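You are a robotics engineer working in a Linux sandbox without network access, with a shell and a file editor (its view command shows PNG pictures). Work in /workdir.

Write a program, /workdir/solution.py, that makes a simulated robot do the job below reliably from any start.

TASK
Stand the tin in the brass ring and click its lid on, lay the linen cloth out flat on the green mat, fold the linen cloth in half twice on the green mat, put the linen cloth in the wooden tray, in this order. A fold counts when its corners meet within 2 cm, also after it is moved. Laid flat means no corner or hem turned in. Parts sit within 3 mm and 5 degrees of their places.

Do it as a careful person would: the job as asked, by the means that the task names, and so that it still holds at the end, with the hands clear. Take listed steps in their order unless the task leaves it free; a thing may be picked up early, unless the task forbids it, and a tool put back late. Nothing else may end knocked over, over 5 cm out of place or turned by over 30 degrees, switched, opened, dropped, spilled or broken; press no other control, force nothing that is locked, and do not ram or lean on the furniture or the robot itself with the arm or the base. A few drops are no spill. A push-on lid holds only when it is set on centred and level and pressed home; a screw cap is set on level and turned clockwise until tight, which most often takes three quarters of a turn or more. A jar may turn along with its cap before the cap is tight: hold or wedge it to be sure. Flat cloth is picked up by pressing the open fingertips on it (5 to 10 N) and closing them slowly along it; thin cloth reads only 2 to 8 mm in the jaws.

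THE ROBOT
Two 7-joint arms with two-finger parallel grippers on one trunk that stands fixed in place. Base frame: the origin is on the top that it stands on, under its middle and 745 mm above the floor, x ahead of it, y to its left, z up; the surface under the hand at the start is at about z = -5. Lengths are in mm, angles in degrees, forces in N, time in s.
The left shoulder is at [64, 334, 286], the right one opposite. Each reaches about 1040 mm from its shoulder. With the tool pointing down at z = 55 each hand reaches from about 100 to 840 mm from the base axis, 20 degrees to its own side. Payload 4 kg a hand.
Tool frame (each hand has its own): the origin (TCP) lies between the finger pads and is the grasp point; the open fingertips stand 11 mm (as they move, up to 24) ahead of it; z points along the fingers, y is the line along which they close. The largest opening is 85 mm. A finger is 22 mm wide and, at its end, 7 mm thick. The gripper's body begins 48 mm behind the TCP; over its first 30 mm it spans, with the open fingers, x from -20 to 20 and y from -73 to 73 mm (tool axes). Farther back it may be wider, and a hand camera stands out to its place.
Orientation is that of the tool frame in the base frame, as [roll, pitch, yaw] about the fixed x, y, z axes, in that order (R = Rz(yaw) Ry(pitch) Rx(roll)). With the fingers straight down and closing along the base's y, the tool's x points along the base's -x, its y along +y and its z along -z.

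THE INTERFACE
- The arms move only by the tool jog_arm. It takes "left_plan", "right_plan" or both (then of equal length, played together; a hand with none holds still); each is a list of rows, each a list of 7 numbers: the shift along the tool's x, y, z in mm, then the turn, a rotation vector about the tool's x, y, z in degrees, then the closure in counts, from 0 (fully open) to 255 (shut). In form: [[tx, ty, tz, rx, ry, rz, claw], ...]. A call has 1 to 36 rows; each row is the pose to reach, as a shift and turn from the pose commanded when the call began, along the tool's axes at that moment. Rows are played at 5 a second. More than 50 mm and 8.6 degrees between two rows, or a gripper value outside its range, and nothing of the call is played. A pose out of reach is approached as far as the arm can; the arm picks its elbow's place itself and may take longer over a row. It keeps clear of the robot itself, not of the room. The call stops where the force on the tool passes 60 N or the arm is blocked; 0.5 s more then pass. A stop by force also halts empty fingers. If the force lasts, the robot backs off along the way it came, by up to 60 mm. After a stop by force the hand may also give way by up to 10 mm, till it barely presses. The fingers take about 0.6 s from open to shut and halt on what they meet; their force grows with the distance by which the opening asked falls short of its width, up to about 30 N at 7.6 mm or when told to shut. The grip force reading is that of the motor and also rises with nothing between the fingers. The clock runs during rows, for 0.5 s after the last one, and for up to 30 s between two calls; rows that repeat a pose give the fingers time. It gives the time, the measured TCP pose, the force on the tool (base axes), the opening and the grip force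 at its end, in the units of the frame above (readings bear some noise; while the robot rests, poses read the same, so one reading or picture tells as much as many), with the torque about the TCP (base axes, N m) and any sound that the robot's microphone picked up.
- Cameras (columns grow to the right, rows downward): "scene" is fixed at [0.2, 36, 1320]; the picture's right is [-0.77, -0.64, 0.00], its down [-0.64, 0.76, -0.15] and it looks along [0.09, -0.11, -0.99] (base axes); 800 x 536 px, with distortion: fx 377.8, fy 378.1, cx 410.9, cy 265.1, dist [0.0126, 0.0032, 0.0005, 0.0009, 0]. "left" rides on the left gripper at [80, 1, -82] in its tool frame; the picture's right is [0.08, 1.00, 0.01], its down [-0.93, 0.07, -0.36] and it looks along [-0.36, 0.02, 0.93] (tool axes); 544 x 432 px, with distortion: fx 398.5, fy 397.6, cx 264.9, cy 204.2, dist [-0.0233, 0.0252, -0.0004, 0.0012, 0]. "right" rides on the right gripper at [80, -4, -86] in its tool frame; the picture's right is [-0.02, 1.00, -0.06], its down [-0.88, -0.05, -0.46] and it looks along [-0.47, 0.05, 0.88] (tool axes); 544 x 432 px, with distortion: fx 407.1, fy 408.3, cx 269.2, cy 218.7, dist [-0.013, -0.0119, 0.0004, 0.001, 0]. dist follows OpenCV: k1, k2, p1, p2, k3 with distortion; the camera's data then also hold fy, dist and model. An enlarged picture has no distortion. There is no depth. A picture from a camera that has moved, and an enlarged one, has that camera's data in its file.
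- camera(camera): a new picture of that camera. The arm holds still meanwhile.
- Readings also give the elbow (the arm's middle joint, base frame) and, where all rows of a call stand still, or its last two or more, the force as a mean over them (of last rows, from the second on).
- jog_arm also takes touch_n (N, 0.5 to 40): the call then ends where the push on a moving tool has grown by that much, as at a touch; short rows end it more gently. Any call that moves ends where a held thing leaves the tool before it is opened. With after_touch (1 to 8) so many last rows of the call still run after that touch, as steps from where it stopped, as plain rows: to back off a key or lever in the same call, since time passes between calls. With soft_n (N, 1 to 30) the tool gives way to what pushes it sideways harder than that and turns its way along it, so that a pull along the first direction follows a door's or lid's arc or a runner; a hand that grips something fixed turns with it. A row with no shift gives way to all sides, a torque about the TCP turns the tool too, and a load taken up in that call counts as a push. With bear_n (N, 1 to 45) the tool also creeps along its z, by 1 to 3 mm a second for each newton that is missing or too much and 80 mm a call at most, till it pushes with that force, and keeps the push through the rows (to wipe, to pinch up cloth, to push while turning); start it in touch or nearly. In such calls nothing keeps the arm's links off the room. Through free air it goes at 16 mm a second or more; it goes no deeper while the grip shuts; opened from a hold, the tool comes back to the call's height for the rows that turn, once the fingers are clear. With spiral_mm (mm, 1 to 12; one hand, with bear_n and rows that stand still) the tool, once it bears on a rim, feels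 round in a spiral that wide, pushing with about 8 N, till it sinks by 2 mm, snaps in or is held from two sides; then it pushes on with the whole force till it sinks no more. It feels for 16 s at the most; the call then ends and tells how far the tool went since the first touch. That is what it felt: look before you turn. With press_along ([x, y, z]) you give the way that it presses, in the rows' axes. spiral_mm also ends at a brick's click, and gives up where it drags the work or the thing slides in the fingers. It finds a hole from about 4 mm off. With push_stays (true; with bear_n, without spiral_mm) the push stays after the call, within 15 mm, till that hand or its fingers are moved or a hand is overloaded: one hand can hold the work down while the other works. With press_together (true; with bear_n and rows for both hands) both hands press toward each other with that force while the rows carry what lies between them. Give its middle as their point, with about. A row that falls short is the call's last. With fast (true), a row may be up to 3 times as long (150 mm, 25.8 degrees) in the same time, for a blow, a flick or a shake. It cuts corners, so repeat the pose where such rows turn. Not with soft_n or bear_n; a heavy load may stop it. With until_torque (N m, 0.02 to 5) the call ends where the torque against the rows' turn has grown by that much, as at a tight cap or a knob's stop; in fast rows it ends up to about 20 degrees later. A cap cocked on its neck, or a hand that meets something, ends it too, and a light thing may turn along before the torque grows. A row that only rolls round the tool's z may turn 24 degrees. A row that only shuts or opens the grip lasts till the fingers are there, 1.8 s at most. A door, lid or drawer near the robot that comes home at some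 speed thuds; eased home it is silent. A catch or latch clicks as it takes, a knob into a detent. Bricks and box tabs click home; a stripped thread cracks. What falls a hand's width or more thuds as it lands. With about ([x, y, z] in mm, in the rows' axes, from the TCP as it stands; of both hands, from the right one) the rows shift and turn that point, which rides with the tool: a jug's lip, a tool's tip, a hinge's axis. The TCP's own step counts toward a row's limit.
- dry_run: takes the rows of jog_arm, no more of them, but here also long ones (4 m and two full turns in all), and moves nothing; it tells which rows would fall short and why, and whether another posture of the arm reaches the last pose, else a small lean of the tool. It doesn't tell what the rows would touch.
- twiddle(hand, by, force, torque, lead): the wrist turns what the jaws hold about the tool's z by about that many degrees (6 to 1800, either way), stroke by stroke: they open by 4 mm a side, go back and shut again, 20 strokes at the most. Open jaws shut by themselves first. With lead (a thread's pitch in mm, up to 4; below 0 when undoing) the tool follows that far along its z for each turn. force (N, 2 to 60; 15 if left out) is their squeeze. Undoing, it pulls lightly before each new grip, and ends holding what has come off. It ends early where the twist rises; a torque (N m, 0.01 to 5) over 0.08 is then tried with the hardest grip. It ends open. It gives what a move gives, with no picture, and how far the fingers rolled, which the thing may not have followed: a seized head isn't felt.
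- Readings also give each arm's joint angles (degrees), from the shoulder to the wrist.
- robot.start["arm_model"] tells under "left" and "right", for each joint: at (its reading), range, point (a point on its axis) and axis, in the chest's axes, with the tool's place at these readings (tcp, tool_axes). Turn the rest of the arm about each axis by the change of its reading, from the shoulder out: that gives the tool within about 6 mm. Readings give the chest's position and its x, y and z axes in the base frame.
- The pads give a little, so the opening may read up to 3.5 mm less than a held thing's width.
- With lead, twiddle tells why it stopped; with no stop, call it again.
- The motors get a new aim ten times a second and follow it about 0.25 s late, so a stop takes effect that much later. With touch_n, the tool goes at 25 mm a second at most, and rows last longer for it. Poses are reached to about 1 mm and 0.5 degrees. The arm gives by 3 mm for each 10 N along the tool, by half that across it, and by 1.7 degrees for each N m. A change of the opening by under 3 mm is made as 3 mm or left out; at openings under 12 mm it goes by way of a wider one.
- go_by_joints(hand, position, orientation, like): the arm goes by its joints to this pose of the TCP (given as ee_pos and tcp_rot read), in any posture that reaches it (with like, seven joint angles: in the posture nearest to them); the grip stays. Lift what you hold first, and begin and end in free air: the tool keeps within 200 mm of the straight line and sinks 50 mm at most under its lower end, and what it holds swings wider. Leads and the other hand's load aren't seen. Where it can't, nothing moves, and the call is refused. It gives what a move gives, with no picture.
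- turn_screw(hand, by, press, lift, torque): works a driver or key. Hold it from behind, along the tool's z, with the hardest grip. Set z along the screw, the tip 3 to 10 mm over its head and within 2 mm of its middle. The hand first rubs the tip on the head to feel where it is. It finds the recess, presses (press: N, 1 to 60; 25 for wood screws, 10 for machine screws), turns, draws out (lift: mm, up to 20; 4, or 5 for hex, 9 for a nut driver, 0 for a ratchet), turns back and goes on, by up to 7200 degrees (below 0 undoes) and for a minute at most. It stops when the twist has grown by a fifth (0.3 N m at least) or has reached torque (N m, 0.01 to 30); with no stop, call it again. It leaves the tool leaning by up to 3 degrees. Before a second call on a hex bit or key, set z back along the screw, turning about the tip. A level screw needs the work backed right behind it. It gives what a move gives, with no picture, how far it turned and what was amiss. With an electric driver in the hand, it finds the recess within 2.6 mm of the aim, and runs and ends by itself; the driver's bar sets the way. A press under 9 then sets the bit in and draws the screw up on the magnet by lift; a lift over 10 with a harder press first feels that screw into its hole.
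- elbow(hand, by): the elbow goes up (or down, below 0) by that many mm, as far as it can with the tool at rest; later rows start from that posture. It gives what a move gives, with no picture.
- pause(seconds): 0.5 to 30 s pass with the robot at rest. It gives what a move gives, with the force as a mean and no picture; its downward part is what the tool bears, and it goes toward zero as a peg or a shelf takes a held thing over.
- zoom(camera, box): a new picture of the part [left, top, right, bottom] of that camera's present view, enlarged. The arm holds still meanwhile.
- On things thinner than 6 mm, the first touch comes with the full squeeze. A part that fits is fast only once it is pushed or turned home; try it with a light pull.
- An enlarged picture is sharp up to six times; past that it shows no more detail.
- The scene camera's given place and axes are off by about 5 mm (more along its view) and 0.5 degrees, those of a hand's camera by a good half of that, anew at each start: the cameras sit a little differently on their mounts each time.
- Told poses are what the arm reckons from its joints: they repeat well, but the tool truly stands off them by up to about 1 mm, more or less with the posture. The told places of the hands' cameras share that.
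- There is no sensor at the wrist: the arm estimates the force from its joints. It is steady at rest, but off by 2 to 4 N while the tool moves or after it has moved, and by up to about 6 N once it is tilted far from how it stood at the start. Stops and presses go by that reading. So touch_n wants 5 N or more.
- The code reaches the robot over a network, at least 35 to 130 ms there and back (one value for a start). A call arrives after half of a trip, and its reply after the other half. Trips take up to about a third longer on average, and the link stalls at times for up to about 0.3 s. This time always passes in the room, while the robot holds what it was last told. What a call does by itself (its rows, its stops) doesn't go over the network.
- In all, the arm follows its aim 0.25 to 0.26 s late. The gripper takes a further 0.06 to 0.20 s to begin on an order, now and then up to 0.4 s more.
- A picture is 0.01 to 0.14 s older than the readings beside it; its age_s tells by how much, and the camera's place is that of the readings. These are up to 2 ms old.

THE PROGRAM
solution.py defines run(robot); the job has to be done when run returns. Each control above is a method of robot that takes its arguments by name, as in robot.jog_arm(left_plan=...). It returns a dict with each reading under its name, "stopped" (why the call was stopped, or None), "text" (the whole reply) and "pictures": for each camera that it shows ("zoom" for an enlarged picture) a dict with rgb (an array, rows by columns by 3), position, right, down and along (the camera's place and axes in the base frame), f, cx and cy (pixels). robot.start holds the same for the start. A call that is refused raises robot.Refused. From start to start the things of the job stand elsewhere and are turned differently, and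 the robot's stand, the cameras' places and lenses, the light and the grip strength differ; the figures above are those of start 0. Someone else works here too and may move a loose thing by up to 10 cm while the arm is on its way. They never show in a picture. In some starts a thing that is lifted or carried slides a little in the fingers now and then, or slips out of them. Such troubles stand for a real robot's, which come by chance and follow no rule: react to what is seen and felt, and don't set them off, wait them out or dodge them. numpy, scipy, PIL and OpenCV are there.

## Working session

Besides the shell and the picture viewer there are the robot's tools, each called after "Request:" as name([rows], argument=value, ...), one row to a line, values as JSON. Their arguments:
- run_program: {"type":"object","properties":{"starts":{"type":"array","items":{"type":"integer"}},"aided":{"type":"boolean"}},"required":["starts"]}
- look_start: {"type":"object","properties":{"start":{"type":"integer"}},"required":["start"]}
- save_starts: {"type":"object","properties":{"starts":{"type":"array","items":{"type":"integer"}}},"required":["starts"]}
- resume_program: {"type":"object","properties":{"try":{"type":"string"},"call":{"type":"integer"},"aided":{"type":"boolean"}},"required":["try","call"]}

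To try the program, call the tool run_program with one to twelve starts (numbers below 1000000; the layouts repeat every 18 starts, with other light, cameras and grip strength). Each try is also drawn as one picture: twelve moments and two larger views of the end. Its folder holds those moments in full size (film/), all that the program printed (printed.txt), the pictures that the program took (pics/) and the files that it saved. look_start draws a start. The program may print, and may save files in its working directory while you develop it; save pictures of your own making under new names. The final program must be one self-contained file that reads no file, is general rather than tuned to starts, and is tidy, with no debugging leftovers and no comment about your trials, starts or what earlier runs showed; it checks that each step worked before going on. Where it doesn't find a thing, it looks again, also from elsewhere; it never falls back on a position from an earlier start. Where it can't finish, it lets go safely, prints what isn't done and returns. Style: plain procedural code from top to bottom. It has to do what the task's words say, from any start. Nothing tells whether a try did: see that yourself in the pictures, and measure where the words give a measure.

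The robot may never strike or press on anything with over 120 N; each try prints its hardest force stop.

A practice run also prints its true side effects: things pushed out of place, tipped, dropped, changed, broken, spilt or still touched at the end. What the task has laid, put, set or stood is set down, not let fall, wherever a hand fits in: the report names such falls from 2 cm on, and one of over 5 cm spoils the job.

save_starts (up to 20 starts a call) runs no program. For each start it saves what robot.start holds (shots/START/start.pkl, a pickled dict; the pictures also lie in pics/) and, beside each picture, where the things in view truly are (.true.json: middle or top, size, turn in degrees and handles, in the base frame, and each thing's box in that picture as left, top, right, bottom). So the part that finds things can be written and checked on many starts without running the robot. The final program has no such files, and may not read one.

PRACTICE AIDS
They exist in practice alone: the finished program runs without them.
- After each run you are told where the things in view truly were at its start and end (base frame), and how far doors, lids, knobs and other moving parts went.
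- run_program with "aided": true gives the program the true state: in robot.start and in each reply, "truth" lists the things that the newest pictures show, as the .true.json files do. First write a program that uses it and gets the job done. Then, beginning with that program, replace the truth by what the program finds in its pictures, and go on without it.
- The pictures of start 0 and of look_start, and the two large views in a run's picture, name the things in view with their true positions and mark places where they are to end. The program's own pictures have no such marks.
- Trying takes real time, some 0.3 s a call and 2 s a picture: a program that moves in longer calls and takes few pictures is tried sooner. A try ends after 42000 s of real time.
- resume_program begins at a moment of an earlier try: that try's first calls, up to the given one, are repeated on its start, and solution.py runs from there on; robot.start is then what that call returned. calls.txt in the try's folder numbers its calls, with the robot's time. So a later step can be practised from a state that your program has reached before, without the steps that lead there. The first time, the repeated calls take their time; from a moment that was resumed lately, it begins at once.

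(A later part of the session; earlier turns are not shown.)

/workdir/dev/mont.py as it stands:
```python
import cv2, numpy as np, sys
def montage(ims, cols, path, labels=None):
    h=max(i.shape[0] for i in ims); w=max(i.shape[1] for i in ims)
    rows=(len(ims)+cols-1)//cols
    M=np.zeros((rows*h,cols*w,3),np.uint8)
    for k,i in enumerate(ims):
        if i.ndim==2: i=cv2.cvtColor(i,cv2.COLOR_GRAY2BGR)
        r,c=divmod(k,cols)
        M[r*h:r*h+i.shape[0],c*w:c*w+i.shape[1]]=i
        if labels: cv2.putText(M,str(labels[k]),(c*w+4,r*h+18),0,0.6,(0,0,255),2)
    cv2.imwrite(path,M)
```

```bash
cd /workdir; cat src/b_vision.py src/d_clothsee.py
```

```text
# ---------------------------------------------------------------- pictures

def reframed(picture, origin, axes):
    """The picture with its camera's place and axes carried out of the frame given."""
    turned = {key: axes @ picture[key] for key in ('right', 'down', 'along')}
    return dict(picture, position=origin + axes @ picture['position'], **turned)


def with_mount_error(shot, error):
    """A hand camera's picture, with the camera shifted and turned on its bracket."""
    axes = tool_axes(shot['pose'])
    turn = Rotation.from_rotvec(axes @ error[3:], degrees=True).as_matrix()
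    return reframed(shot, shot['position'] + axes @ error[:3] - turn @ shot['position'], turn)


def snap():
    """A new picture from the right hand's camera."""
    reply = S['robot'].camera(camera='right')
    shot = with_mount_error(dict(reply['pictures']['right'], pose=pose('right')), S['mount error'])
    log_shot(shot, reply)
    return shot


def view_pose(xy, height, yaw):
    """A pose of the right hand whose camera looks at xy from about straight above, or None."""
    mount = S['mount']
    ray = unit(mount['along'] - .12 * mount['down'])
    q = np.array([0, 0, 0, yaw, 0, 0, 0.])
    aim = tool_axes(q) @ ray
    upright = -unit(aim[:2]) * np.degrees(np.arccos(-aim[2]))
    for slant in (0, 4, -4, 8, -8, 12, -12, 16, -16, 20, -20, 25, -25, 30):
        q[4:6] = upright + unit(xy - FOOT['right']) * slant
        aim = tool_axes(q) @ ray
        q[:3] = lifted(xy, S['z0']) + aim * height / aim[2] - tool_axes(q) @ mount['position']
        if in_reach('right', q):
            return q
    return None


def look_at(xy, height, turn=0):
    """Take the right hand's camera over xy, its picture's top toward the mat's front, and take a picture."""
    for extra in (0, -20, 20, -45, 45, -90):
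        q = view_pose(xy, height, heading(-S['v']) % 360 + turn + extra)
        if q is not None:
            if length((pose('right') - q)[:6]) > 3 or S['claw']['right']:
                jump('right', q)
            return snap()
    raise GiveUp('the camera cannot be taken to where it has to look')


def project(picture, points):
    d = np.asarray(points, float) - picture['position']
    depth = np.maximum(d @ picture['along'], 1)
    x, y = d @ picture['right'] / depth, d @ picture['down'] / depth
    if picture.get('dist') is not None:
        k1, k2, p1, p2, k3 = picture['dist']
        r = np.minimum(x * x + y * y, 3)
        grown = 1 + k1 * r + k2 * r * r + k3 * r ** 3
        x, y = x * grown + 2 * p1 * x * y + p2 * (r + 2 * x * x), y * grown + p1 * (r + 2 * y * y) + 2 * p2 * x * y
    return np.stack([picture['cx'] + picture['f'] * x, picture['cy'] + picture.get('fy', picture['f']) * y], -1)


def sample(picture, xy, z):
    """The logarithm of the colours at a 2D array of points on a level plane, and which of them are in view."""
    pixels = np.float32(project(picture, lifted(xy, z)))
    seen = ((pixels > 1) & (pixels < np.array(picture['rgb'].shape[1::-1]) - 2)).all(-1)
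    rgb = cv2.remap(np.float32(picture['rgb']), pixels, None, cv2.INTER_LINEAR, borderMode=cv2.BORDER_REPLICATE)
    return np.log(rgb + 8), seen


def shadow(picture, points, z):
    """Where points appear on the level plane z."""
    eye, points = np.asarray(picture['position']), np.asarray(points, float)
    return (eye + (points - eye) * ((eye[2] - z) / np.maximum(eye[2] - points[..., 2], 20))[..., None])[..., :2]


def covered(view, points):
    """The cells of a plan view inside the convex hull of these points."""
    cells = np.clip((np.asarray(points) - view['grid'][0, 0]) / view['step'], -9000, 9000)
    mask = np.zeros(view['seen'].shape, np.uint8)
    return cv2.fillConvexPoly(mask, cv2.convexHull(np.int32(np.round(cells))), 1) > 0


def cells(view, points):
    ij = np.int32(np.round((np.asarray(points) - view['grid'][0, 0]) / view['step']))
    ij = np.clip(ij, 0, len(view['grid']) - 1)
    return ij[..., 1], ij[..., 0]


def plan_view(picture, middle, half, z, step=1):
    """The picture redrawn as seen from straight above, with its own hand's fingers counted as not seen."""
    ticks = np.arange(-half, half + 1, step, dtype=float)
    grid = np.stack(np.meshgrid(ticks, ticks), -1) + middle
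    colour, seen = sample(picture, grid, z)
    view = dict(picture=picture, grid=grid, step=step, z=z, colour=blur(colour, .8), seen=seen)
    if 'pose' in picture:
        q = picture['pose']
        for side in (-1, 1):
            finger = np.array([[x, side * y, d] for x in (-15, 15) for y in (39, 66) for d in (-50, 14)])
            view['seen'] &= ~covered(view, shadow(picture, q[:3] + finger @ tool_axes(q).T, z))
    return view


def blur(image, sigma):
    return cv2.GaussianBlur(np.float32(image), (0, 0), sigma)


def grown(mask, by):
    """The mask widened by so many cells, or narrowed if that is below zero."""
    if by < 0:
        return ~grown(~mask, -by)
    return cv2.distanceTransform(np.uint8(~mask), cv2.DIST_L2, 5) <= by


def largest(mask):
    count, labels, stats, _ = cv2.connectedComponentsWithStats(np.uint8(mask))
    return labels == 1 + np.argmax(stats[1:, cv2.CC_STAT_AREA]) if count > 1 else mask


def outline(view, mask):
    """The outline of a mask, anticlockwise, with a point at every step."""
    points = max(cv2.findContours(np.uint8(mask), cv2.RETR_EXTERNAL, cv2.CHAIN_APPROX_NONE)[0], key=len)[:, 0]
    if cv2.contourArea(points, True) < 0:
        points = points[::-1]
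    points = ndimage.gaussian_filter1d(np.float64(points), 1.2, axis=0, mode='wrap')
    points = np.vstack([points, points[:1]])
    run = np.r_[0, np.cumsum(np.linalg.norm(np.diff(points, axis=0), axis=1))]
    even = np.stack([np.interp(np.arange(run[-1]), run, points[:, k]) for k in (0, 1)], -1)
    return view['grid'][0, 0] + even * view['step']


def fit_rectangle(points, angles, slack):
    """The rectangle whose sides run through most outline points: (middle, angle, size, share of points on it)."""
    middle, best = (points.min(0) + points.max(0)) / 2, None
    for angle in angles:
        sides, share = [], 0
        for normal in way(angle + np.array([0, 180, 90, 270])):
            reach = (points - middle) @ normal
            votes = ndimage.gaussian_filter1d(np.float64(np.bincount(np.int32(reach[reach > 10] + .5))), slack,
                                              mode='constant')
            sides.append(np.argmax(votes))
            share += votes.max() * 2.5 * slack / len(points)
        if best is None or share > best[3]:
            shift = way(angle) * (sides[0] - sides[1]) / 2 + way(angle + 90) * (sides[2] - sides[3]) / 2
            best = middle + shift, angle, np.array([sides[0] + sides[1], sides[2] + sides[3]], float), share
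    return best


def corners_of(middle, angle, size):
    halves = np.array([[1, 1], [-1, 1], [-1, -1], [1, -1]]) * size / 2
    return middle + halves @ way(np.array([angle, angle + 90]))


# ---------------------------------------------------------------- the mat, the tray and the round things

GREEN = np.float32([-.65, 1, -.35])

TRAY_FLOOR, TRAY_RIM, TRAY_WALL = 6, 24, 6.5

# For each round thing: the usual height of its top over the mat and the mix of colours in which it stands out.
ROUND = {'ring': (18, [-1, 2, 0]), 'tin': (36, [0, 1, 0]), 'lid': (18, [1, -1.7, .7]), 'lid on the tin': (40, [1, -1.7, .7])}


def find_round(name, picture):
    """Where a round thing appears at its usual height: (xy, radius), or None."""
    height, mix = ROUND[name]
    z = S['z0'] + height
    middle = shadow(picture, picture['position'] + picture['along'] * 100, z)
    view = plan_view(picture, middle, int(min(.9 * (picture['position'][2] - z), 380)), z, 1.5)
    image = view['colour'] @ np.float32(mix)

    def around(radius):
        return np.array([np.roll(image, -np.int32(np.round(d[::-1] * radius / 1.5)), (0, 1))
                         for d in way(np.arange(0, 360, 22.5))])

    best = 0
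    inside = grown(view['seen'], -20)
    for radius in (27, 29.5, 32, 34.5) if name == 'ring' else (24.5, 27, 29.5):
        if name == 'ring':
            steps = around(radius) - np.maximum(around(radius - 6), around(radius + 6))
        else:
            steps = (np.minimum(around(radius - 5), around(radius - 9) + .2)
                     - np.maximum(around(radius + 5), around(radius + 13)))
        score = np.sort(steps, 0)[2:7].mean(0) * inside
        if score.max() > best:
            best, xy, found = score.max(), view['grid'][np.unravel_index(score.argmax(), score.shape)], radius
    log('    round', name, round(float(best), 2))
    return fit_circle(name, picture, xy, found) if best > .18 else None


def fit_circle(name, picture, xy, radius):
    """Fit the ring's bright top, the tin's rim or the circle that is printed on the lid."""
    rays = way(np.arange(0, 360, 5.))
    share, sigma, order = {'ring': (1, 25, 2), 'tin': (1, 7, 1)}.get(name, (.85, 7, 2))
    radius *= share
    for span in (4, .8):
        radii = radius + np.arange(-18, 18, .1)
        colour, _ = sample(picture, xy + rays[:, None] * radii[:, None], S['z0'] + ROUND[name][0])
        profile = colour @ ROUND['ring'][1] if name == 'ring' else colour[..., 1]
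        answer = -ndimage.gaussian_filter1d(profile - profile.mean(), sigma, axis=1, order=order, truncate=5)
        answer = np.sqrt(np.maximum(answer, 0))
        ticks = np.linspace(-span, span, 17)
        trials = np.stack(np.meshgrid(ticks, ticks, ticks), -1).reshape(-1, 3)
        columns = np.int32(180.5 + 10 * (trials[:, :2] @ rays.T + trials[:, 2:]))
        best = trials[answer[np.arange(len(rays)), columns].sum(1).argmax()]
        xy, radius = xy + best[:2], radius + best[2]
    return xy, radius / share


def find_mat(picture):
    """The direction of the green mat's long sides and the points of the mat that are in view, or None."""
    view = plan_view(picture, np.array([150., -50.]), 900, S['z0'], 3)
    green = view['colour'][..., 1] - view['colour'][..., 0]
    near = view['seen'] & (np.linalg.norm(view['grid'] - [150, -50], axis=-1) < 200)
    mat, rest = np.percentile(green[near], 60), np.percentile(green[view['seen']], 45)
    mask = grown(grown(view['seen'] & (green > .4 * rest + .6 * mat), -4), 4)
    mask &= largest(grown(mask, 12))
    if mat - rest < .08 or mask.sum() * view['step'] ** 2 < 150000:
        return None
    angle = fit_rectangle(outline(view, grown(grown(mask, 20), -20)), np.arange(0, 90, .5), 4)[1]
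    points = view['grid'][mask]
    return max(angle, angle + 90, key=lambda a: np.std(points @ way(a))), points


def find_mat_edge(picture, point, outward):
    """The exact line of one of the mat's edges near a guess: a point on it and its outward direction."""
    along, out = np.arange(-260, 261, 4.)[:, None, None], np.arange(-45, 46.)
    best = -1
    for angle in heading(outward) + np.arange(-2, 2.1, .25):
        colour, seen = sample(picture, point + along * way(angle + 90) + out[:, None] * way(angle), S['z0'])
        drop = -ndimage.gaussian_filter1d(colour[..., 1] - colour[..., 0], 1.5, axis=1, order=1)
        drop = (np.clip(drop, -.1, .1) * seen).sum(0)
        if drop.max() > best:
            best, line = drop.max(), (point + out[drop.argmax()] * way(angle), way(angle))
    return line


def find_tray(picture, ring):
    """The rectangle of the tray's rim: the patch of wood in which the ring stands."""
    view = plan_view(picture, ring, 340, S['z0'] + TRAY_RIM)
    tint = view['colour'] @ np.float32([[1, 0], [-1, 1], [0, -1]])
    away = np.linalg.norm(view['grid'] - ring, axis=-1)
    wood = np.median(tint[(away > 40) & (away < 60)], axis=0)
    mask = view['seen'] & (np.linalg.norm((tint - wood) * [1, .6], axis=-1) < .16)
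    mask |= view['seen'] & (tint[..., 0] > wood[0])
    mask = largest(grown(grown(ndimage.binary_fill_holes(grown(mask, 2) | (away < 38)), -52), 50))
    if mask.sum() < 30000:
        return None
    middle, angle, size, share = fit_rectangle(outline(view, mask), np.arange(0, 90, .5), 1.5)
    if size[0] < size[1]:
        angle, size = angle + 90, size[::-1]
    if way(angle) @ (middle - ring) < 0:
        angle += 180
    log('    tray', middle.round(), angle, size, round(share, 2), round(size[0] / 2 - way(angle) @ (middle - ring)))
    ring_to_end = size[0] / 2 - way(angle) @ (middle - ring)
    return (middle, angle, size) if 30 < ring_to_end < 56 and 1.2 < size[0] / size[1] < 1.42 else None


# ---------------------------------------------------------------- seeing the cloth

def circle(middle, radius, z):
    return lifted(np.asarray(middle) + radius * way(np.arange(0, 360, 20)), z)


def open_mat(view):
    """The cells of a plan view in which nothing but the mat or the cloth can show."""
    z0, picture = S['z0'], view['picture']
    free = covered(view, [spot(along, out) for along in (S['end'], S['far end']) for out in (0, S['back'] - S['front'])])
    tray = corners_of(*S['tray'])
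    hiding = [[lifted(tray, z0), lifted(tray, z0 + TRAY_RIM + 2)],
              [circle([0, 0], 58, z0), circle([-60, 0], 58, z0), circle([10, 0], 62, z0 + 90), circle([-30, 0], 40, 350)]]
    hiding += [[circle(foot, 76, z0), circle(foot, 62, 330)] for foot in FOOT.values()]
    for body in hiding:
        free &= ~covered(view, shadow(picture, np.vstack(body), z0))
    return grown(free & view['seen'], -4)


def find_stripes(picture, middle):
    """Points on the cloth's blue stripes, wherever it lies, or None."""
    view = plan_view(picture, middle, 400, S['z0'] + 12)
    blue = blur(view['colour'][..., 2] - view['colour'][..., 0], 1)
    light = view['colour'][..., 2]
    thin = cv2.morphologyEx(blue, cv2.MORPH_TOPHAT, cv2.getStructuringElement(cv2.MORPH_ELLIPSE, (13, 13)))
    dark = cv2.morphologyEx(view['colour'][..., 0], cv2.MORPH_BLACKHAT, np.ones((13, 13)))
    stripes = grown(view['seen'], -8) & (thin > .04) & (dark > .04) & (light > np.median(light[view['seen']]) + .05)
    stripes &= cv2.morphologyEx(light, cv2.MORPH_BLACKHAT, np.ones((13, 13))) < 2 * thin
    density = blur(stripes, 35)
    if density.max() < .02:
        return None
    labels = ndimage.label(grown(stripes & (blur(stripes, 5) > .12), 22))[0]
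    return view['grid'][stripes & (labels == np.argmax(np.bincount(labels[stripes])[1:]) + 1)]


def find_cloth(picture, middle):
    """The cloth's shape where it lies on the open mat, or None."""
    view = plan_view(picture, middle, 400, S['z0'] + 2)
    free = open_mat(view)
    green = blur(view['colour'] @ GREEN, .6)
    top = np.percentile(green[free], 90)
    values, cut = np.clip(green[free], top - .45, top), top - .12
    for _ in range(8):
        if not (values < cut).any():
            return None
        cut = (np.median(values[values < cut]) + np.median(values[values >= cut])) / 2
    pale = grown(grown(free & (green < cut), -2), 2)
    core = largest(grown(pale, -7))
    if core.sum() < 3000:
        return None
    mask = ndimage.binary_fill_holes(largest(pale & grown(core, 30)))
    edge = outline(view, mask)
    blue = blur(view['colour'][..., 2] - view['colour'][..., 0], 1.2)
    slope = (cv2.Sobel(blue, cv2.CV_32F, 1, 0) + 1j * cv2.Sobel(blue, cv2.CV_32F, 0, 1)) * grown(mask, -4)
    cloth = dict(view, mask=mask, edge=edge, hidden=~grown(free, -3)[cells(view, edge)],
                 middle=view['grid'][mask].mean(0), stripes=-slope ** 2)
    stripes = (blur(cloth['stripes'].real, 10) + 1j * blur(cloth['stripes'].imag, 10))[cells(view, edge)]
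    along = (np.roll(edge, -10, 0) - np.roll(edge, 10, 0)) @ [1, 1j]
    cloth['with the weave'] = np.exp(-(wrap(np.degrees(np.angle(along) - np.angle(stripes) / 2), 90) / 12) ** 2 / 2)
    cloth['tips'] = find_tips(cloth)
    return cloth


def fit_line(points):
    """A line through points: its middle, its direction and the points' mean distance from it."""
    middle = points.mean(0)
    _, spread, axes = np.linalg.svd(points - middle, full_matrices=False)
    return middle, axes[0] * np.sign(axes[0] @ (points[-1] - points[0]) + 1e-9), spread[1] / np.sqrt(len(points))


def crossing(first, second):
    return first[0] + first[1] * cross(second[0] - first[0], second[1]) / (cross(first[1], second[1]) + 1e-9)


def find_tips(cloth):
    """The points of the outline, each with a measure of how much it looks like one of the cloth's own corners."""
    edge, count = cloth['edge'], len(cloth['edge'])

    def bend(near, far):
        before, after = np.roll(edge, near, 0) - np.roll(edge, far, 0), np.roll(edge, -far, 0) - np.roll(edge, -near, 0)
        return np.degrees(np.arctan2(cross(before, after), (before * after).sum(1)))

    tips = []
    for i in np.flatnonzero((bend(0, 9) == ndimage.maximum_filter1d(bend(0, 9), 25, mode='wrap')) & (bend(3, 16) > 35)):
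        if cloth['hidden'][(i + np.arange(-8, 9)) % count].any():
            continue
        sides = [fit_line(edge[(i + sign * np.arange(4, 34)) % count]) for sign in (1, -1)]
        angle = max((heading(sides[1][1]) - heading(sides[0][1]) + 60) % 360 - 60, 0)
        inner = edge[i] + way(heading(sides[0][1]) + angle / 2) * 12
        stripes = cloth['stripes'][covered(cloth, circle(inner, 30, 0)[:, :2])]
        order = abs(stripes.sum()) / (np.abs(stripes).sum() + 1e-9)
        skew = max(abs(wrap(heading(side[1]) - np.degrees(np.angle(stripes.sum())) / 2, 90)) for side in sides)
        blunt = length(crossing(*sides) - edge[i])
        faults = [(angle - 90) / 18, skew / 14, max(side[2] for side in sides) / 1.3, max(blunt - 2, 0) / 2.5, (1 - order) / .35]
        tips.append(dict(index=i, at=edge[i], corner=float(np.exp(-np.square(faults).sum() / 2))))
    return tips


def four_sides(cloth):
    """The quadrangle that fits the outline: its corners, and how far the outline strays from its sides and corners."""
    edge = cloth['edge']
    angle = cv2.minAreaRect(np.float32(edge))[2]
    ends = [np.argmax(edge @ way(angle + 45 + 90 * k)) for k in range(4)]
    runs = [edge[(a + np.arange(max((b - a) % len(edge), 20))) % len(edge)][6:-6] for a, b in zip(ends, np.roll(ends, -1))]
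    lines = [fit_line(run) for run in runs]
    corners = np.array([crossing(lines[k - 1], lines[k]) for k in range(4)])
    wavy = max(np.abs(cross(run - line[0], line[1])).max() for run, line in zip(runs, lines))
    blunt = max((corners[k] - edge[ends[k]]) @ way(angle + 45 + 90 * k) for k in range(4))
    return corners, wavy, blunt


def side_lengths(corners):
    return np.linalg.norm(np.roll(corners, -1, 0) - corners, axis=1)


def look_at_cloth():
    """The cloth on the mat as seen from above the place of work, or None. If a part is out of view, look again."""
    park('left')
    log_tag('cloth')
    aim, best = spot(S['work'], -190), None
    for _ in range(2):
        cloth = find_cloth(look_at(aim, 570), spot(S['work'], -175))
        if cloth is None:
            break
        if best is None or cloth['hidden'].sum() < best['hidden'].sum():
            best = cloth
        unseen = ~grown(cloth['seen'], -9)[cells(cloth, cloth['edge'])]
        if not unseen.any():
            break
        aim = aim + unit(cloth['edge'][unseen].mean(0) - aim) * 50
    log_cloth(best)
    return best
```

```bash
cd /workdir; cat src/c_tin.py; cat runs/039_start39/log.txt; ls runs/039_start39 runs/039_start39/pics; cat dev/sh2.py dev/guard.py
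```

```text
# ---------------------------------------------------------------- getting to know the table

def survey_mat():
    """Find the mat with the scene camera and feel for its height."""
    park('left')
    found = find_mat(S['robot'].camera(camera='scene')['pictures']['scene'])
    if found is None:
        jump('right', np.array([520., -330, 300, 180, 0, 0, 0]))
        found = find_mat(S['robot'].camera(camera='scene')['pictures']['scene'])
    if found is None:
        raise GiveUp('the green mat was not found')
    angle, points = found
    S['v'] = way(wrap(angle + 90, 180))
    S['u'] = way(heading(S['v']) + 90)
    S['back'], S['front'] = np.percentile(points @ S['v'], [.3, 99.7])
    S['end'], S['far end'] = np.percentile(points @ S['u'], [.3, 99.7])
    bare = spot(S['end'] + 300, -200)
    q = tip_pose(bare, 0, middle_yaw('right', bare), 0)
    jump('right', changed(q, height=150))
    move('right', changed(q, rise=40), changed(q, rise=22), step=25)
    if not touch_down('right', q, beyond=25):
        raise GiveUp('the mat was not felt')
    S['z0'] = pose('right')[2] - tip_ahead(0)
    log('mat', heading(S['u']), S['front'], S['end'], S['z0'])


def search(name, guesses):
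    """Look for a round thing at the places given, and then all over the table's reachable part."""
    elsewhere = [spot(S['end'] + along, out) for along in (-50, 250, -250) for out in (-130, -380)]
    for xy in list(guesses) + elsewhere:
        found = find_round(name, look_at(xy, 420))
        if found is not None:
            return found[0]
    raise GiveUp('the %s was not found' % name)


def locate(name, guess):
    """The middle and the radius of a round thing, measured from close above it."""
    for _ in range(4):
        found = find_round(name, look_at(guess, 230))
        if found is not None and length(found[0] - guess) < 15:
            log('  at', name, *found); log_truth('wax tin', 'tin lid')
            return found
        guess = search(name, [guess]) if found is None else found[0]
    raise GiveUp('the %s could not be made out' % name)


def calibrate_camera():
    """Find how the right hand's camera sits on its bracket from views of the ring and the lid from several sides."""
    for _ in range(3):
        ring = search('ring', [])
        sights = []
        for height, turn, aside in ((520, 0, 80), (230, 0, 60), (230, -90, 0), (230, -180, 60), (420, -180, 80)):
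            shot = look_at(ring + S['u'] * aside, height, turn)
            sights += [(shot, k, found[0]) for k, name in enumerate(('ring', 'lid'))
                       if (found := find_round(name, shot)) is not None]
        z = S['z0'] + ROUND['ring'][0]
        start = [np.median([xy for _, k, xy in sights if k == n] or [ring], axis=0) for n in (0, 1)]
        sights = [(shot, k, xy) for shot, k, xy in sights if length(xy - start[k]) < 25]

        def misfit(x):
            places = x[6:].reshape(2, 3)
            off = [(project(with_mount_error(shot, x[:6]), places[k]) - project(shot, lifted(xy, z)))
                   * (shot['position'][2] - z) / shot['f'] / .5 for shot, k, xy in sights]
            return np.concatenate([*off, x[:3] / 3, x[3:6] / .3, (places[:, 2] - z) / 2])

        fit = least_squares(misfit, np.r_[np.zeros(6), lifted(start, z).ravel()], loss='soft_l1')
        fit = least_squares(misfit, fit.x, loss='cauchy', f_scale=2)
        log('calibration', len(sights), fit.x[:6].round(2).tolist(), fit.x[6:], fit.fun[:-8] / 2)
        if len(sights) >= 5 and np.percentile(np.abs(fit.fun), 90) < 4:
            S['mount error'] = fit.x[:6]
            break
    S['ring'] = ring


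def survey_tray(mark):
    """Measure the tray and its large bay, going by the round thing that marks the ring's place."""
    for height, turn in ((420, 0), (460, -30), (380, -90), (420, 30), (500, 0)):
        shot = look_at(S['ring'] + S['u'] * 105, height, turn)
        ring = find_round(mark, shot)
        tray = None if ring is None else find_tray(shot, ring[0])
        if tray is not None:
            middle, angle, size = tray
            small_bay = 2 * (size[0] / 2 - way(angle) @ (middle - ring[0])) - TRAY_WALL
            S['ring'], S['tray'] = ring[0], tray
            S['bay'] = middle + way(angle) * small_bay / 2, angle, size - [small_bay, 0] - 2 * TRAY_WALL
            log('bay', *S['bay'], truth('wooden tray', 'top'))
            return
        S['ring'] = search(mark, [S['ring']])
    raise GiveUp('the tray was not found')


def survey_edges():
    """Measure the mat's front edge and its end with the hand camera, and choose where to work on the cloth."""
    tray_end = (corners_of(*S['tray']) @ S['u']).max()
    edge, end = spot(tray_end + 200, 0), spot(S['end'], -450)
    edge, S['v'] = find_mat_edge(look_at(edge - S['v'] * 120, 480), edge, S['v'])
    S['u'] = way(heading(S['v']) + 90)
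    end = find_mat_edge(look_at(end + S['v'] * 90, 480), end, -S['u'])[0]
    S['front'], S['end'] = edge @ S['v'], end @ S['u']
    log('mat', heading(S['u']), S['front'], S['end'], S['z0'])


# ---------------------------------------------------------------- the tin and its lid

def tray_walls():
    """Points along the tray's walls and its divider."""
    points = []
    for box in (corners_of(*S['tray']), corners_of(*S['bay'])):
        points += [np.linspace(a, b, 60) for a, b in zip(box, np.roll(box, 1, 0))]
    return np.concatenate(points)


def plan_transfer(xy, radius, obstacles):
    """Poses to take a round thing and to hold it level over the ring, with room for the fingers at both."""
    gap = 2 * radius + 16
    options = []
    for tilt in range(-24, 25, 2):
        for end_yaw in S['tray'][1] + 180 * np.arange(-2, 3):
            ends = [tip_pose(S['ring'], height, end_yaw, 2 * radius, way(end_yaw) * tilt) for height in (15, 130)]
            if not all(in_reach('right', q) and posture('right', q)[3] > 28 for q in ends):
                continue
            for turn in range(-90, 91, 10):
                yaw = end_yaw + turn
                if not all(in_reach('right', tip_pose(xy, height, yaw, gap, way(yaw) * tilt)) for height in (0, 130)):
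                    continue
                off = np.abs((obstacles - xy) @ way(np.array([yaw, yaw + 90])).T) - [11, gap / 2 + 12]
                room = off.max(1).min()
                options.append((abs(tilt) + abs(turn) / 10 + 3 * max(6 - room, 0) + abs(end_yaw - 180) / 60,
                                yaw, end_yaw, tilt))
    if not options:
        raise GiveUp('the ring is out of reach')
    return (gap, *min(options)[1:])


def press(force, **options):
    q = pose('right')
    play({'right': [q] * 8}, bear_n=force, press_along=(tool_axes(q).T @ [0, 0, -1]).tolist(), **options)


def pick_round(name, xy, radius, plan, grip_height, floor):
    """Grip a round thing so high above its foot; where `floor` is None, feel for what it stands on."""
    gap, yaw, _, tilt = plan
    down = tip_pose(xy, floor or 0, yaw, gap, way(yaw) * tilt)
    jump('right', changed(down, rise=115, opening=85))
    move('right', changed(down, rise=55, opening=85))
    still = find_round(name, snap())
    if still is None or length(still[0] - xy) > 7:
        log('moved', still)
        return False
    if move('right', changed(down, rise=42), changed(down, rise=13), step=5, touch_n=12):
        return False
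    if floor is None:
        touch_down('right', down)
        floor = pose('right')[2] - down[2]
    grip = tip_pose(xy, floor + grip_height, yaw, 2 * radius, way(yaw) * tilt)
    play({'right': [changed(grip, opening=w) for w in (gap, gap, 2 * radius + 6, 2 * radius, 2 * radius - 12)]})
    log_hand('gripped %.1f' % floor, 'right')
    return abs(opening('right') - 2 * radius) < 7


def seat_round(radius, plan, grip_height, seat):
    """Carry the held thing to the ring and set it down there. True if it went down to its seat."""
    _, _, yaw, tilt = plan
    home = changed(tip_pose(S['ring'], seat + grip_height, yaw, 2 * radius, way(yaw) * tilt), opening=2 * radius - 12)
    over = changed(home, rise=max(TRAY_RIM + 8 - seat, 16))
    up = changed('right', rise=over[2] - pose('right')[2])
    if move('right', up, up, over, over, changed(home, rise=16), step=20):
        return False
    touch_down('right', home)
    log_hand('touched %.1f' % (pose('right')[2] - home[2]), 'right')
    if pose('right')[2] - home[2] > 4 and abs(opening('right') - 2 * radius) < 7:
        press(8, spiral_mm=7)
        log_hand('seated %.1f' % (pose('right')[2] - home[2]), 'right')
        S['ring'] = S['ring'] + (pose('right') - home)[:2]
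    return pose('right')[2] - home[2] < 4 and abs(opening('right') - 2 * radius) < 7


def take_to_ring(name, xy, radius, obstacles, grip_height, seat):
    """Take a round thing to its seat in the ring. One that is there already is lifted and seated anew."""
    plan = plan_transfer(xy, radius, obstacles)
    log('take', name, *plan)
    floor = seat if length(xy - S['ring']) < 20 else None
    seated = pick_round(name, xy, radius, plan, grip_height, floor) and seat_round(radius, plan, grip_height, seat)
    if S['claw']['right'] > claw(plan[0]) + 1:
        play({'right': [changed('right', opening=w) for w in (2 * radius + 4, plan[0], plan[0])]})
    return seated


def stand_tin_in_ring():
    xy, radius = locate('tin', search('tin', [S['tray'][0]]))
    for attempt in range(8):
        if length(xy - S['ring']) > 60:
            if attempt:
                survey_tray('ring')
            S['ring'] = locate('ring', S['ring'])[0]
        lid = search('lid', [S['tray'][0]])
        obstacles = np.vstack([tray_walls(), lid + way(np.arange(0, 360, 10)) * (radius + 2)])
        seated = take_to_ring('tin', xy, radius, obstacles, 15, TRAY_FLOOR)
        xy = locate('tin', S['ring'] if seated else xy)[0]
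        if seated and length(xy - S['ring']) < 7:
            return
    raise GiveUp('the tin would not go into the ring')


def locate_lid(guess):
    """The lid as (name, middle, radius); the name tells whether it lies on the tin."""
    xy = search('lid', [guess])
    name = 'lid on the tin' if length(xy - S['ring']) < 20 else 'lid'
    return (name, *locate(name, xy))


def press_lid_home(xy, radius, seat):
    """Press on the lid's middle with the shut fingertips, harder and harder. True once it clicks."""
    _, _, yaw, tilt = plan_transfer(xy, radius, tray_walls())
    top = tip_pose(xy, seat + 11, yaw, 0, way(yaw) * tilt)
    jump('right', changed(top, rise=80))
    move('right', changed(top, rise=18))
    touch_down('right', top)
    for force in (15, 30, 45):
        press(force)
        log_hand('pressed %.1f' % (pose('right')[2] - top[2]), 'right')
        if 'snap' in S['heard']:
            return True
    return False


def click_lid_on():
    S['heard'] = ''
    name, xy, radius = locate_lid(S['tray'][0])
    seat = TRAY_FLOOR + .79 * radius
    for attempt in range(8):
        if attempt and length(xy - S['ring']) > 60 and length(locate('tin', S['ring'])[0] - S['ring']) > 7:
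            survey_tray('tin')
        seated = take_to_ring(name, xy, radius, tray_walls(), 1.5, seat)
        name, xy, _ = locate_lid(S['ring'])
        if seated and name == 'lid on the tin' and press_lid_home(xy, radius, seat):
            return
    raise GiveUp('the lid would not click on')


down r t 518.5 rt 99 call 4 [384.8, 42.7, 19.7, 234.8, -0.2, -0.1, 129.0] F [0.1, -0.7, -1.3] w 42.5 0.0 J [48, 46, 0, 96, 0, 38, 6]
pinch r t 530.9 rt 138 call 5 [385.5, 43.2, 21.4, 234.6, 0.1, 0.0, 255.0] F [0.1, 0.6, 0.4] w 2.8 5.7 J [49, 46, 0, 96, 0, 38, 6]
before call 9 [(44.5, 0.0), (2.8, 5.5)] top 16 0.48 [[165, 13, 1], [-160, 11, 1], [-164, 6, 0], [161, 15, 0]] GAP 329
under call 11 [(44.5, 0.1), (2.8, 5.8)] top 25 0.46 [[164, 12, 1], [-158, 12, 1], [-162, 7, 0], [161, 15, 0]] GAP 326
shut call 13 [(12.5, 26.9), (2.8, 6.0)] top 19 0.47 [[164, 13, 1], [-158, 12, 1], [-162, 7, 0], [161, 15, 0]] GAP 327
shut l t 541.1 rt 178 call 13 [481.0, 162.7, 23.1, 145.0, -20.0, -29.1, 255.0] F [-2.2, -2.0, 0.7] w 12.5 26.9 J [0, 54, -3, 90, -31, 60, 54]
shut r t 541.1 rt 178 call 13 [385.6, 43.4, 21.5, 234.7, 0.1, 0.0, 255.0] F [0.5, 0.9, 0.3] w 2.8 6.0 J [49, 46, 0, 96, 0, 38, 6]
hung call 15 [(12.5, 26.9), (3.2, 5.6)] top 193 0.09 [[7, 42, 37], [-16, 44, 63], [-4, 42, 62], [-1, 42, 35]] GAP 35
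hung call 16 [(12.5, 26.9), (3.2, 5.6)] top 193 0.1 [[7, 41, 36], [-19, 43, 62], [-7, 43, 61], [-4, 42, 35]] GAP 36
laid call 20 [(3.2, 8.9), (3.5, 7.7)] top 36 0.27 [[117, -75, 1], [93, -40, 1], [86, -35, 0], [114, -71, 5]] GAP 50
laid call 21 [(3.2, 8.9), (3.5, 7.7)] top 36 0.27 [[117, -75, 1], [93, -40, 1], [86, -35, 0], [114, -71, 5]] GAP 50
laid l t 558.1 rt 250 call 21 [292.4, 42.8, 31.6, 235.3, 15.6, -10.8, 255.0] F [4.0, -2.5, 0.5] w 3.2 8.9 J [19, 49, -54, 138, -75, -46, -33]
laid r t 558.1 rt 250 call 21 [411.4, -40.3, 27.6, 325.0, 0.3, 0.1, 255.0] F [-3.6, 2.9, -2.5] w 3.5 7.7 J [29, 43, -16, 104, 20, 35, 88]
  snap 1 cloth call 28 t 575.3
end call 29 [(85.2, 0.1), (85.2, 0.1)] top 26 0.27 [[119, -74, 1], [94, -40, 1], [87, -35, 0], [116, -70, 5]] GAP 50
END l t 575.3 rt 268 call 29 [450.2, 400.1, 231.8, 234.8, 0.1, 0.0, 0.0] F [-0.3, -0.4, -0.2] w 85.2 0.1 J [-10, 16, 0, 102, 0, 62, -44]
END r t 575.3 rt 268 call 29 [362.1, 24.4, 225.6, 234.8, 8.4, 17.1, 0.0] F [-1.5, 2.0, -2.8] w 85.2 0.1 J [44, 15, -2, 109, -8, 38, 15]
runs/039_start39:
calls.txt
film
film.png
log.txt
pics
printed.txt
snap01.pkl
solution.py

runs/039_start39/pics:
266_right.json
266_right.png
276_left.json
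276_left.png
278_left.json
278_left.png
280_left.json
280_left.png
282_left.json
282_left.png
283_right.json
283_right.png
287_left.json
287_left.png
288_right.json
288_right.png
296_right.json
296_right.png
297_scene.json
297_scene.png
import sys, glob, os, cv2
sys.path.insert(0,'/workdir/dev')
from mont import montage
# usage: sh2.py '029*,030*' cams first W
fs=[]
for pat in sys.argv[1].split(','):
    for d in sorted(glob.glob('/workdir/runs/'+pat)):
        g=[f for f in sorted(glob.glob(d+'/pics/*.png'), key=lambda f:int(os.path.basename(f).split('_')[0])) if f[:-4].split('_')[-1] in sys.argv[2].split(',')]
        lo=int(sys.argv[3]); fs+=g[lo:] if lo<0 else [f for f in g if int(os.path.basename(f).split('_')[0])>=lo]
W=int(sys.argv[4]) if len(sys.argv)>4 else 266
ims=[cv2.imread(f) for f in fs]
ims=[i[:, (i.shape[1]-int(i.shape[0]*1.25))//2:(i.shape[1]+int(i.shape[0]*1.25))//2] if i.shape[1]>1.3*i.shape[0] else i for i in ims]
ims=[cv2.resize(i,(W,int(i.shape[0]*W/i.shape[1])),interpolation=cv2.INTER_AREA) for i in ims]
montage(ims,min(len(ims),1600//W),'/workdir/out/m1.png',[f.split('/')[3][:3]+':'+os.path.basename(f)[:-4] for f in fs]); print(len(fs))
_run = run
def run(robot):
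    import traceback
    try: _run(robot)
    except Exception: log('CRASH', traceback.format_exc()[-900:])
    log_hand('END')
```

```bash
cd /workdir; python3 dev/sh2.py '039*' left,right -8 400
```

```text
8
```

View /workdir/out/m1.png

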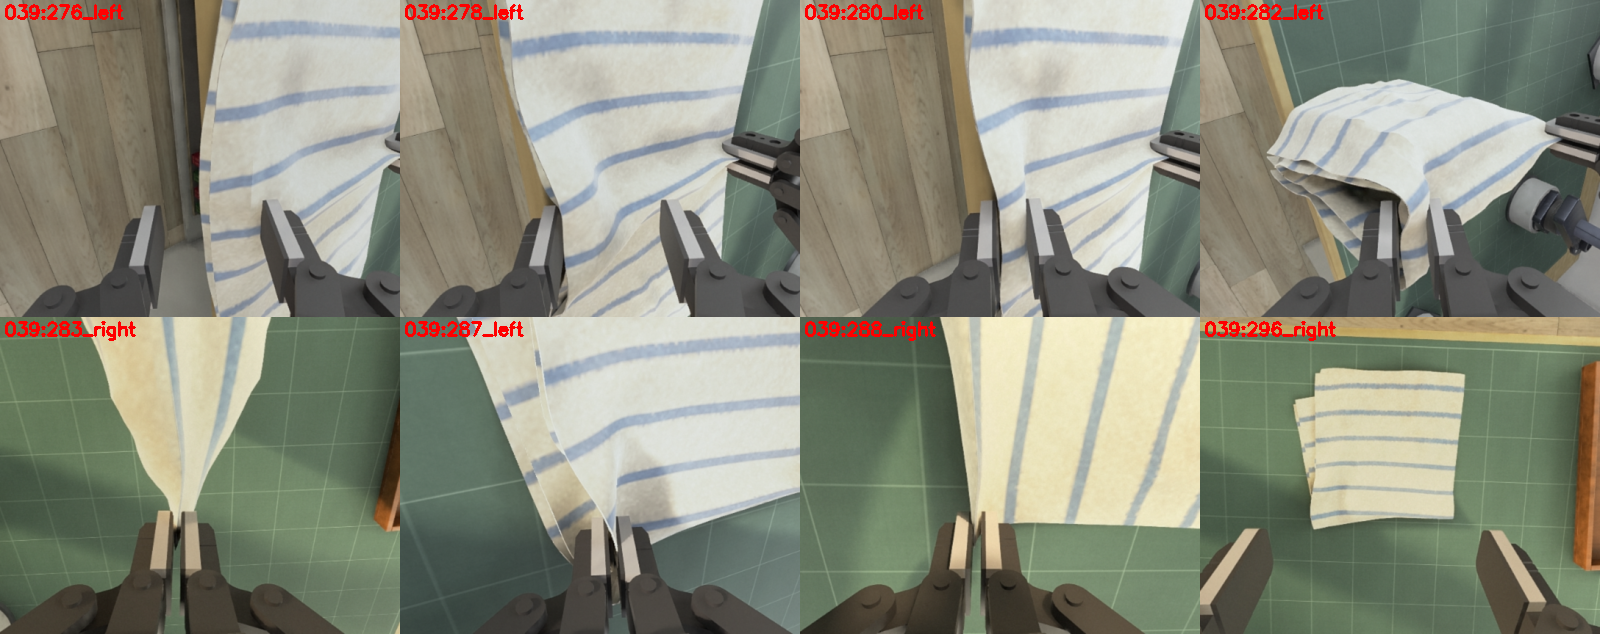

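```bash
cd /workdir; for i in 7 8 9 10 11; do echo "=== x$i"; grep -v "^def state\|S\['truth'\]\|t = truth\|r = S\['reply'\]" dev/x$i.py | cut -c1-200; done | head -120
```

```text
=== x7
def run(robot):
    resume(robot, STATE)
    corners = four_sides(find_cloth(pickle.load(open(STATE, 'rb'))['pic'], spot(S['work'], -175)))[0]
    crease, hems = sorted(across(corners)[1], key=lambda xy: xy @ S['v'])
    axis = heading(hems - crease); S['m'], S['ef'] = hems, way(np.array([axis + 90, axis]))
    crease, hems = crease + way(axis) * 9, hems - way(axis) * 22
    W = 85
    left = tip_pose(hems, 0, axis, W, -way(axis) * 14); right = tip_pose(crease, 0, axis, 42)
    jump('right', changed(right, height=135)); jump('left', changed(left, left[:2] + way(axis) * 60, height=135))
    play(in_step([{'left': changed(left, rise=up), 'right': changed(right, rise=up)} for up in (45, 20, 8)], 25, 7))
    touch_down('right', right); touch_down('left', left); base = pose('left')
    row = lambda w, up: changed(base, rise=tip_ahead(w) - tip_ahead(W) + up, opening=w)
    play({'right': gathering('right'), 'left': [row(W, -2.6)]})
    play({'right': [changed('right', pose('right')[:2] + way(axis) * up ** 2 / 250, rise=up) for up in np.linspace(3, ARGS[0], 4)]})
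    state('raised')
    for steps in ARGS[1:]:
        play({'left': [row(*s) for s in steps]}); state(str(steps[-1]))
    e, f = S['ef']
    def P(w, up, side=0, roll=0, yaw=0):
        q = tip_pose(tip_place(base) + e * side, up + 1, axis + yaw, w, -f * 14 + e * roll); return q
    for name, steps in eval(TRIES):
        if opening('left') < 6: break
        play({'left': [P(*s) for s in steps]}); state(name)
=== x8
def run(robot):
    resume(robot, STATE)
    corners = four_sides(find_cloth(pickle.load(open(STATE, 'rb'))['pic'], spot(S['work'], -175)))[0]
    crease, hems = sorted(across(corners)[1], key=lambda xy: xy @ S['v'])
    axis = heading(hems - crease); S['m'], S['ef'] = hems, way(np.array([axis + 90, axis])); e, f = S['ef']
    crease = crease + way(axis) * 9
    pinch({'right': tip_pose(crease, 0, axis, ARGS[0])})
    jump('left', tip_pose(hems + f * 110, 30, axis + 180, 85, -f * 25))
    state('pinched')
    for fwd, up in ARGS[1:]:
        move('right', tip_pose(crease + f * fwd, up, axis, 0), step=8); state(str((fwd, up)))
=== x9
def fold2(corners, seed, W, up, roll):
    crease, hems = sorted(across(corners)[1], key=lambda xy: xy @ S['v'])
    axis, square, half = heading(hems - crease), heading(S['u']), S['side'] / 2
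    S['m'], S['ef'] = hems, way(np.array([axis + 90, axis]))
    crease, hems = crease + way(axis) * 9, hems - way(axis) * 24
    middle, span = (crease + hems) / 2, length(hems - crease)
    lean = 14
    left = tip_pose(hems, 0, axis, 85, -way(axis) * lean); right = tip_pose(crease, 0, axis, PINCH)
    jump('right', changed(right, height=135)); jump('left', changed(left, left[:2] + way(axis) * 60, height=135))
    play(in_step([{'left': changed(left, rise=up), 'right': changed(right, rise=up)} for up in (45, 20, 8)], 25, 7))
    touch_down('right', right); touch_down('left', left); base = pose('left')
    row = lambda w, up: changed(base, rise=tip_ahead(w) - tip_ahead(85) + up, opening=w)
    play({'right': gathering('right'), 'left': [row(85, -2.6)]})
    move('right', changed('right', rise=up), step=8); state('raised')
    play({'left': [row(w, -3) for w in np.linspace(85, 85 - seed, 4)]}); state('seeded')
    play({'left': [row(85 - seed, 14), row(85 - seed, 14), row(W, 14), row(W, 14)]})
    touch_down('left', row(W, 0)); state('down')
    play({'left': gathering('left')}); state('shut')
    along = S['work'] - 50
    outside = spot(along + 90, 85)
    carry([pair(middle, axis, span, 30, lean=lean), pair(middle, axis, span, half - 5, lean=lean)], 16)
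    state('hung')
    carry([pair(middle + (outside - middle) * t, axis + (square - axis) * t, span, half - 5, lean=lean)
           for t in np.linspace(0, 1, 9)] + [pair(outside, square, span, 25, lean=lean)], 20)
    S['m'], S['ef'] = spot(S['work'], 0), np.array([S['u'], S['v']])
    carry([pair(spot(along + du, out), square, span, height, lean=lean) for du, out, height in ((80, -100, 14), (60, -half - 25, 8))], 20)
    state('laid')
    carry([{'left': tip_pose(tip_place(pose('left')), 3, square, 0, -S['u'] * lean + S['v'] * roll)}]); state('rolled'); log_hand('rolled', 'left')
    let_go(square); park('left')
    look_at(spot(S['work'], -110), 330); state('end', 'scene')
def run(robot):
    resume(robot, STATE)
    c = four_sides(find_cloth(pickle.load(open(STATE, 'rb'))['pic'], spot(S['work'], -175)))[0]
    fold2(c, *ARGS)
=== x10
def corners():
    return (np.array(truth('linen cloth')['own_corners'])[:, :2] - S['m']) @ S['ef'][0]
def run(robot):
    resume(robot, STATE)
    P = np.array(truth('linen cloth')['own_corners'])[:, :2]; P = P[np.argsort(P @ S['u'])]
    a, b = P[:2].mean(0), P[2:].mean(0); e = unit(b - a); m = (a + b) / 2; f = way(heading(e) - 90); h = 'left'
    S['m'], S['ef'] = m, np.array([e, f]); last = (np.array(truth('linen cloth')['own_corners'])[:, :2] - m) @ e
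    jump(h, tip_pose(m, 60, heading(f), 48))
    for at, W, W1, press, lean in ARGS:
        q = tip_pose(m + e * at - f * 20, 0, heading(f), W, -f * lean)
        move(h, changed(q, rise=30), changed(q, rise=8)); touch_down(h, q); base = pose(h)
        rows = [changed(base, rise=tip_ahead(w) - tip_ahead(W) - press, opening=w) for w in (W, *np.linspace(W, W1, 6), W1)]
        log((at, W, W1, press, lean), 'Fz', r['left_ft_force'][2], 'T %.2f' % (np.array(r['left_torque'][:2]) @ f), 'w', r['left_width'], 'moved top+,top-,low-,low+', (now - last).round()); last = now
        play({h: rows[::-1]}); now = corners(); log('     back', (now - last).round()); last = now
        move(h, changed(base, rise=5), changed(base, rise=30))
=== x11
def fold2(corners, W, press, up, n):
    crease, hems = sorted(across(corners)[1], key=lambda xy: xy @ S['v'])
    axis, square, half = heading(hems - crease), heading(S['u']), S['side'] / 2
    S['m'], S['ef'] = hems, way(np.array([axis + 90, axis]))
    crease, hems = crease + way(axis) * 9, hems - way(axis) * 22
    middle, span = (crease + hems) / 2, length(hems - crease)
    lean = 14
    left = tip_pose(hems, 0, axis, W, -way(axis) * lean); right = tip_pose(crease, 0, axis, PINCH)
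    jump('right', changed(right, height=135)); jump('left', changed(left, left[:2] + way(axis) * 60, height=135))
    play(in_step([{'left': changed(left, rise=up), 'right': changed(right, rise=up)} for up in (45, 20, 8)], 25, 7))
    touch_down('right', right); touch_down('left', left); base = pose('left')
    row = lambda w, up: changed(base, rise=tip_ahead(w) - tip_ahead(W) + up, opening=w)
    play({'right': gathering('right'), 'left': [row(W, -2.6)]})
    if up: move('right', changed('right', rise=up), step=8)
    play({'left': [row(W, -press / 2)] + [row(w, -press) for w in (W, *np.linspace(W, 13, n), 0, 0)]}); state('shut')
    carry([pair(middle, axis, span, 30, lean=lean), pair(middle, axis, span, half - 5, lean=lean)], 25)
    state('hung')
def run(robot):
    resume(robot, STATE)
    c = four_sides(find_cloth(pickle.load(open(STATE, 'rb'))['pic'], spot(S['work'], -175)))[0]
    fold2(c, *ARGS)
```

```bash
cd /workdir; for r in 030 033 034 035 036 037; do echo "== $r $(grep ARGS= runs/${r}_start39/solution.py | cut -c1-100)"; grep GAP runs/${r}_start39/log.txt | cut -c1-150; done
```

```text
== 030 STATE='/workdir/runs/026_start39/snap33.pkl'; ARGS=(75,35,25,42,0,)
down [(75.5, 0.2), (42.0, 0.3)] top 6 [[164, 0, 1], [-167, -4, 1], [-170, -9, 0], [162, -2, 0]] GAP 334
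raised [(76.0, 1.4), (2.5, 18.4)] top 41 [[163, -15, 1], [-163, -22, 1], [-165, -27, 0], [161, -16, 0]] GAP 328
half [(59.2, 2.1), (2.5, 18.3)] top 41 [[158, -13, 1], [-158, -21, 1], [-161, -26, 0], [156, -14, 0]] GAP 320
shut [(2.8, 26.9), (2.5, 18.1)] top 41 [[134, 5, 1], [-131, -1, 1], [-144, -10, 0], [135, 1, 0]] GAP 279
hung [(2.8, 26.6), (2.5, 18.4)] top 196 [[13, 7, 35], [3, 8, 37], [9, -1, 21], [9, -3, 31]] GAP 19
laid [(3.2, 27.2), (2.5, 18.4)] top 40 [[106, 28, 0], [96, 36, 3], [89, 42, 1], [102, 29, 2]] GAP 22
end [(18.5, 0.0), (84.5, 0.0)] top 17 [[108, 29, 0], [97, 37, 3], [90, 41, 1], [102, 29, 2]] GAP 22
== 033 STATE='/workdir/runs/026_start39/snap33.pkl'; ARGS=(42,(8,25),(20,45),(35,60),(50,72),(65,85),(80,10
== 034 STATE='/workdir/runs/026_start39/snap33.pkl'; ARGS=(10,48,25,30,)
raised [(85.5, 0.6), (3.5, 3.4)] top 41 [[163, -14, 1], [-162, -22, 1], [-165, -27, 0], [161, -14, 0]] GAP 328
seeded [(75.5, 3.9), (3.5, 2.5)] top 41 [[161, -13, 1], [-161, -23, 1], [-163, -27, 0], [158, -14, 0]] GAP 324
down [(48.5, 0.2), (3.5, 2.9)] top 41 [[161, -13, 1], [-160, -23, 1], [-163, -27, 0], [158, -14, 0]] GAP 324
shut [(2.0, 26.6), (3.5, 2.9)] top 41 [[146, -1, 1], [-150, -16, 1], [-162, -29, 0], [144, -4, 0]] GAP 309
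hung [(2.0, 26.9), (3.5, 2.7)] top 184 [[4, -6, 14], [3, -10, 21], [-53, -59, 0], [59, -80, 0]] GAP 113
laid [(2.0, 26.4), (4.0, 3.4)] top 26 [[103, -48, 0], [95, -48, 1], [20, 1, 0], [-15, 15, 0]] GAP 134
rolled [(2.0, 26.7), (4.0, 3.9)] top 26 [[103, -49, 0], [95, -48, 1], [20, 1, 0], [-14, 15, 0]] GAP 134
end [(84.8, 0.1), (84.8, 0.0)] top 28 [[103, -49, 0], [95, -48, 1], [20, 1, 0], [-14, 15, 0]] GAP 134
== 035 STATE='/workdir/runs/026_start39/snap33.pkl'; ARGS=((0,48,26,14,0),(0,48,26,7,0),(0,48,26,3,0),(0,48
== 036 STATE='/workdir/runs/026_start39/snap33.pkl'; ARGS=(52,14,20,8,)
shut 547.2 30.3 [(8.0, 14.3), (2.0, 27.0)] top 36 [[142, 0, 1], [-145, -6, 1], [-156, -18, 0], [140, -1, 0]] GAP 299
hung 550.3 -0.5 [(2.0, 26.6), (2.0, 26.8)] top 183 [[2, -3, 18], [-15, -7, 22], [-45, -50, 0], [63, -86, 0]] GAP 114
== 037 STATE='/workdir/runs/026_start39/snap33.pkl'; ARGS=(62,14,20,26,)
shut 646.3 28.5 [(2.8, 26.8), (3.5, 4.2)] top 36 [[130, 8, 1], [-132, 1, 1], [-142, -8, 0], [131, 4, 0]] GAP 273
hung 649.3 -0.9 [(2.8, 27.0), (3.5, 3.7)] top 192 [[18, 11, 35], [-4, 9, 38], [0, -4, 17], [3, 0, 30]] GAP 30
```

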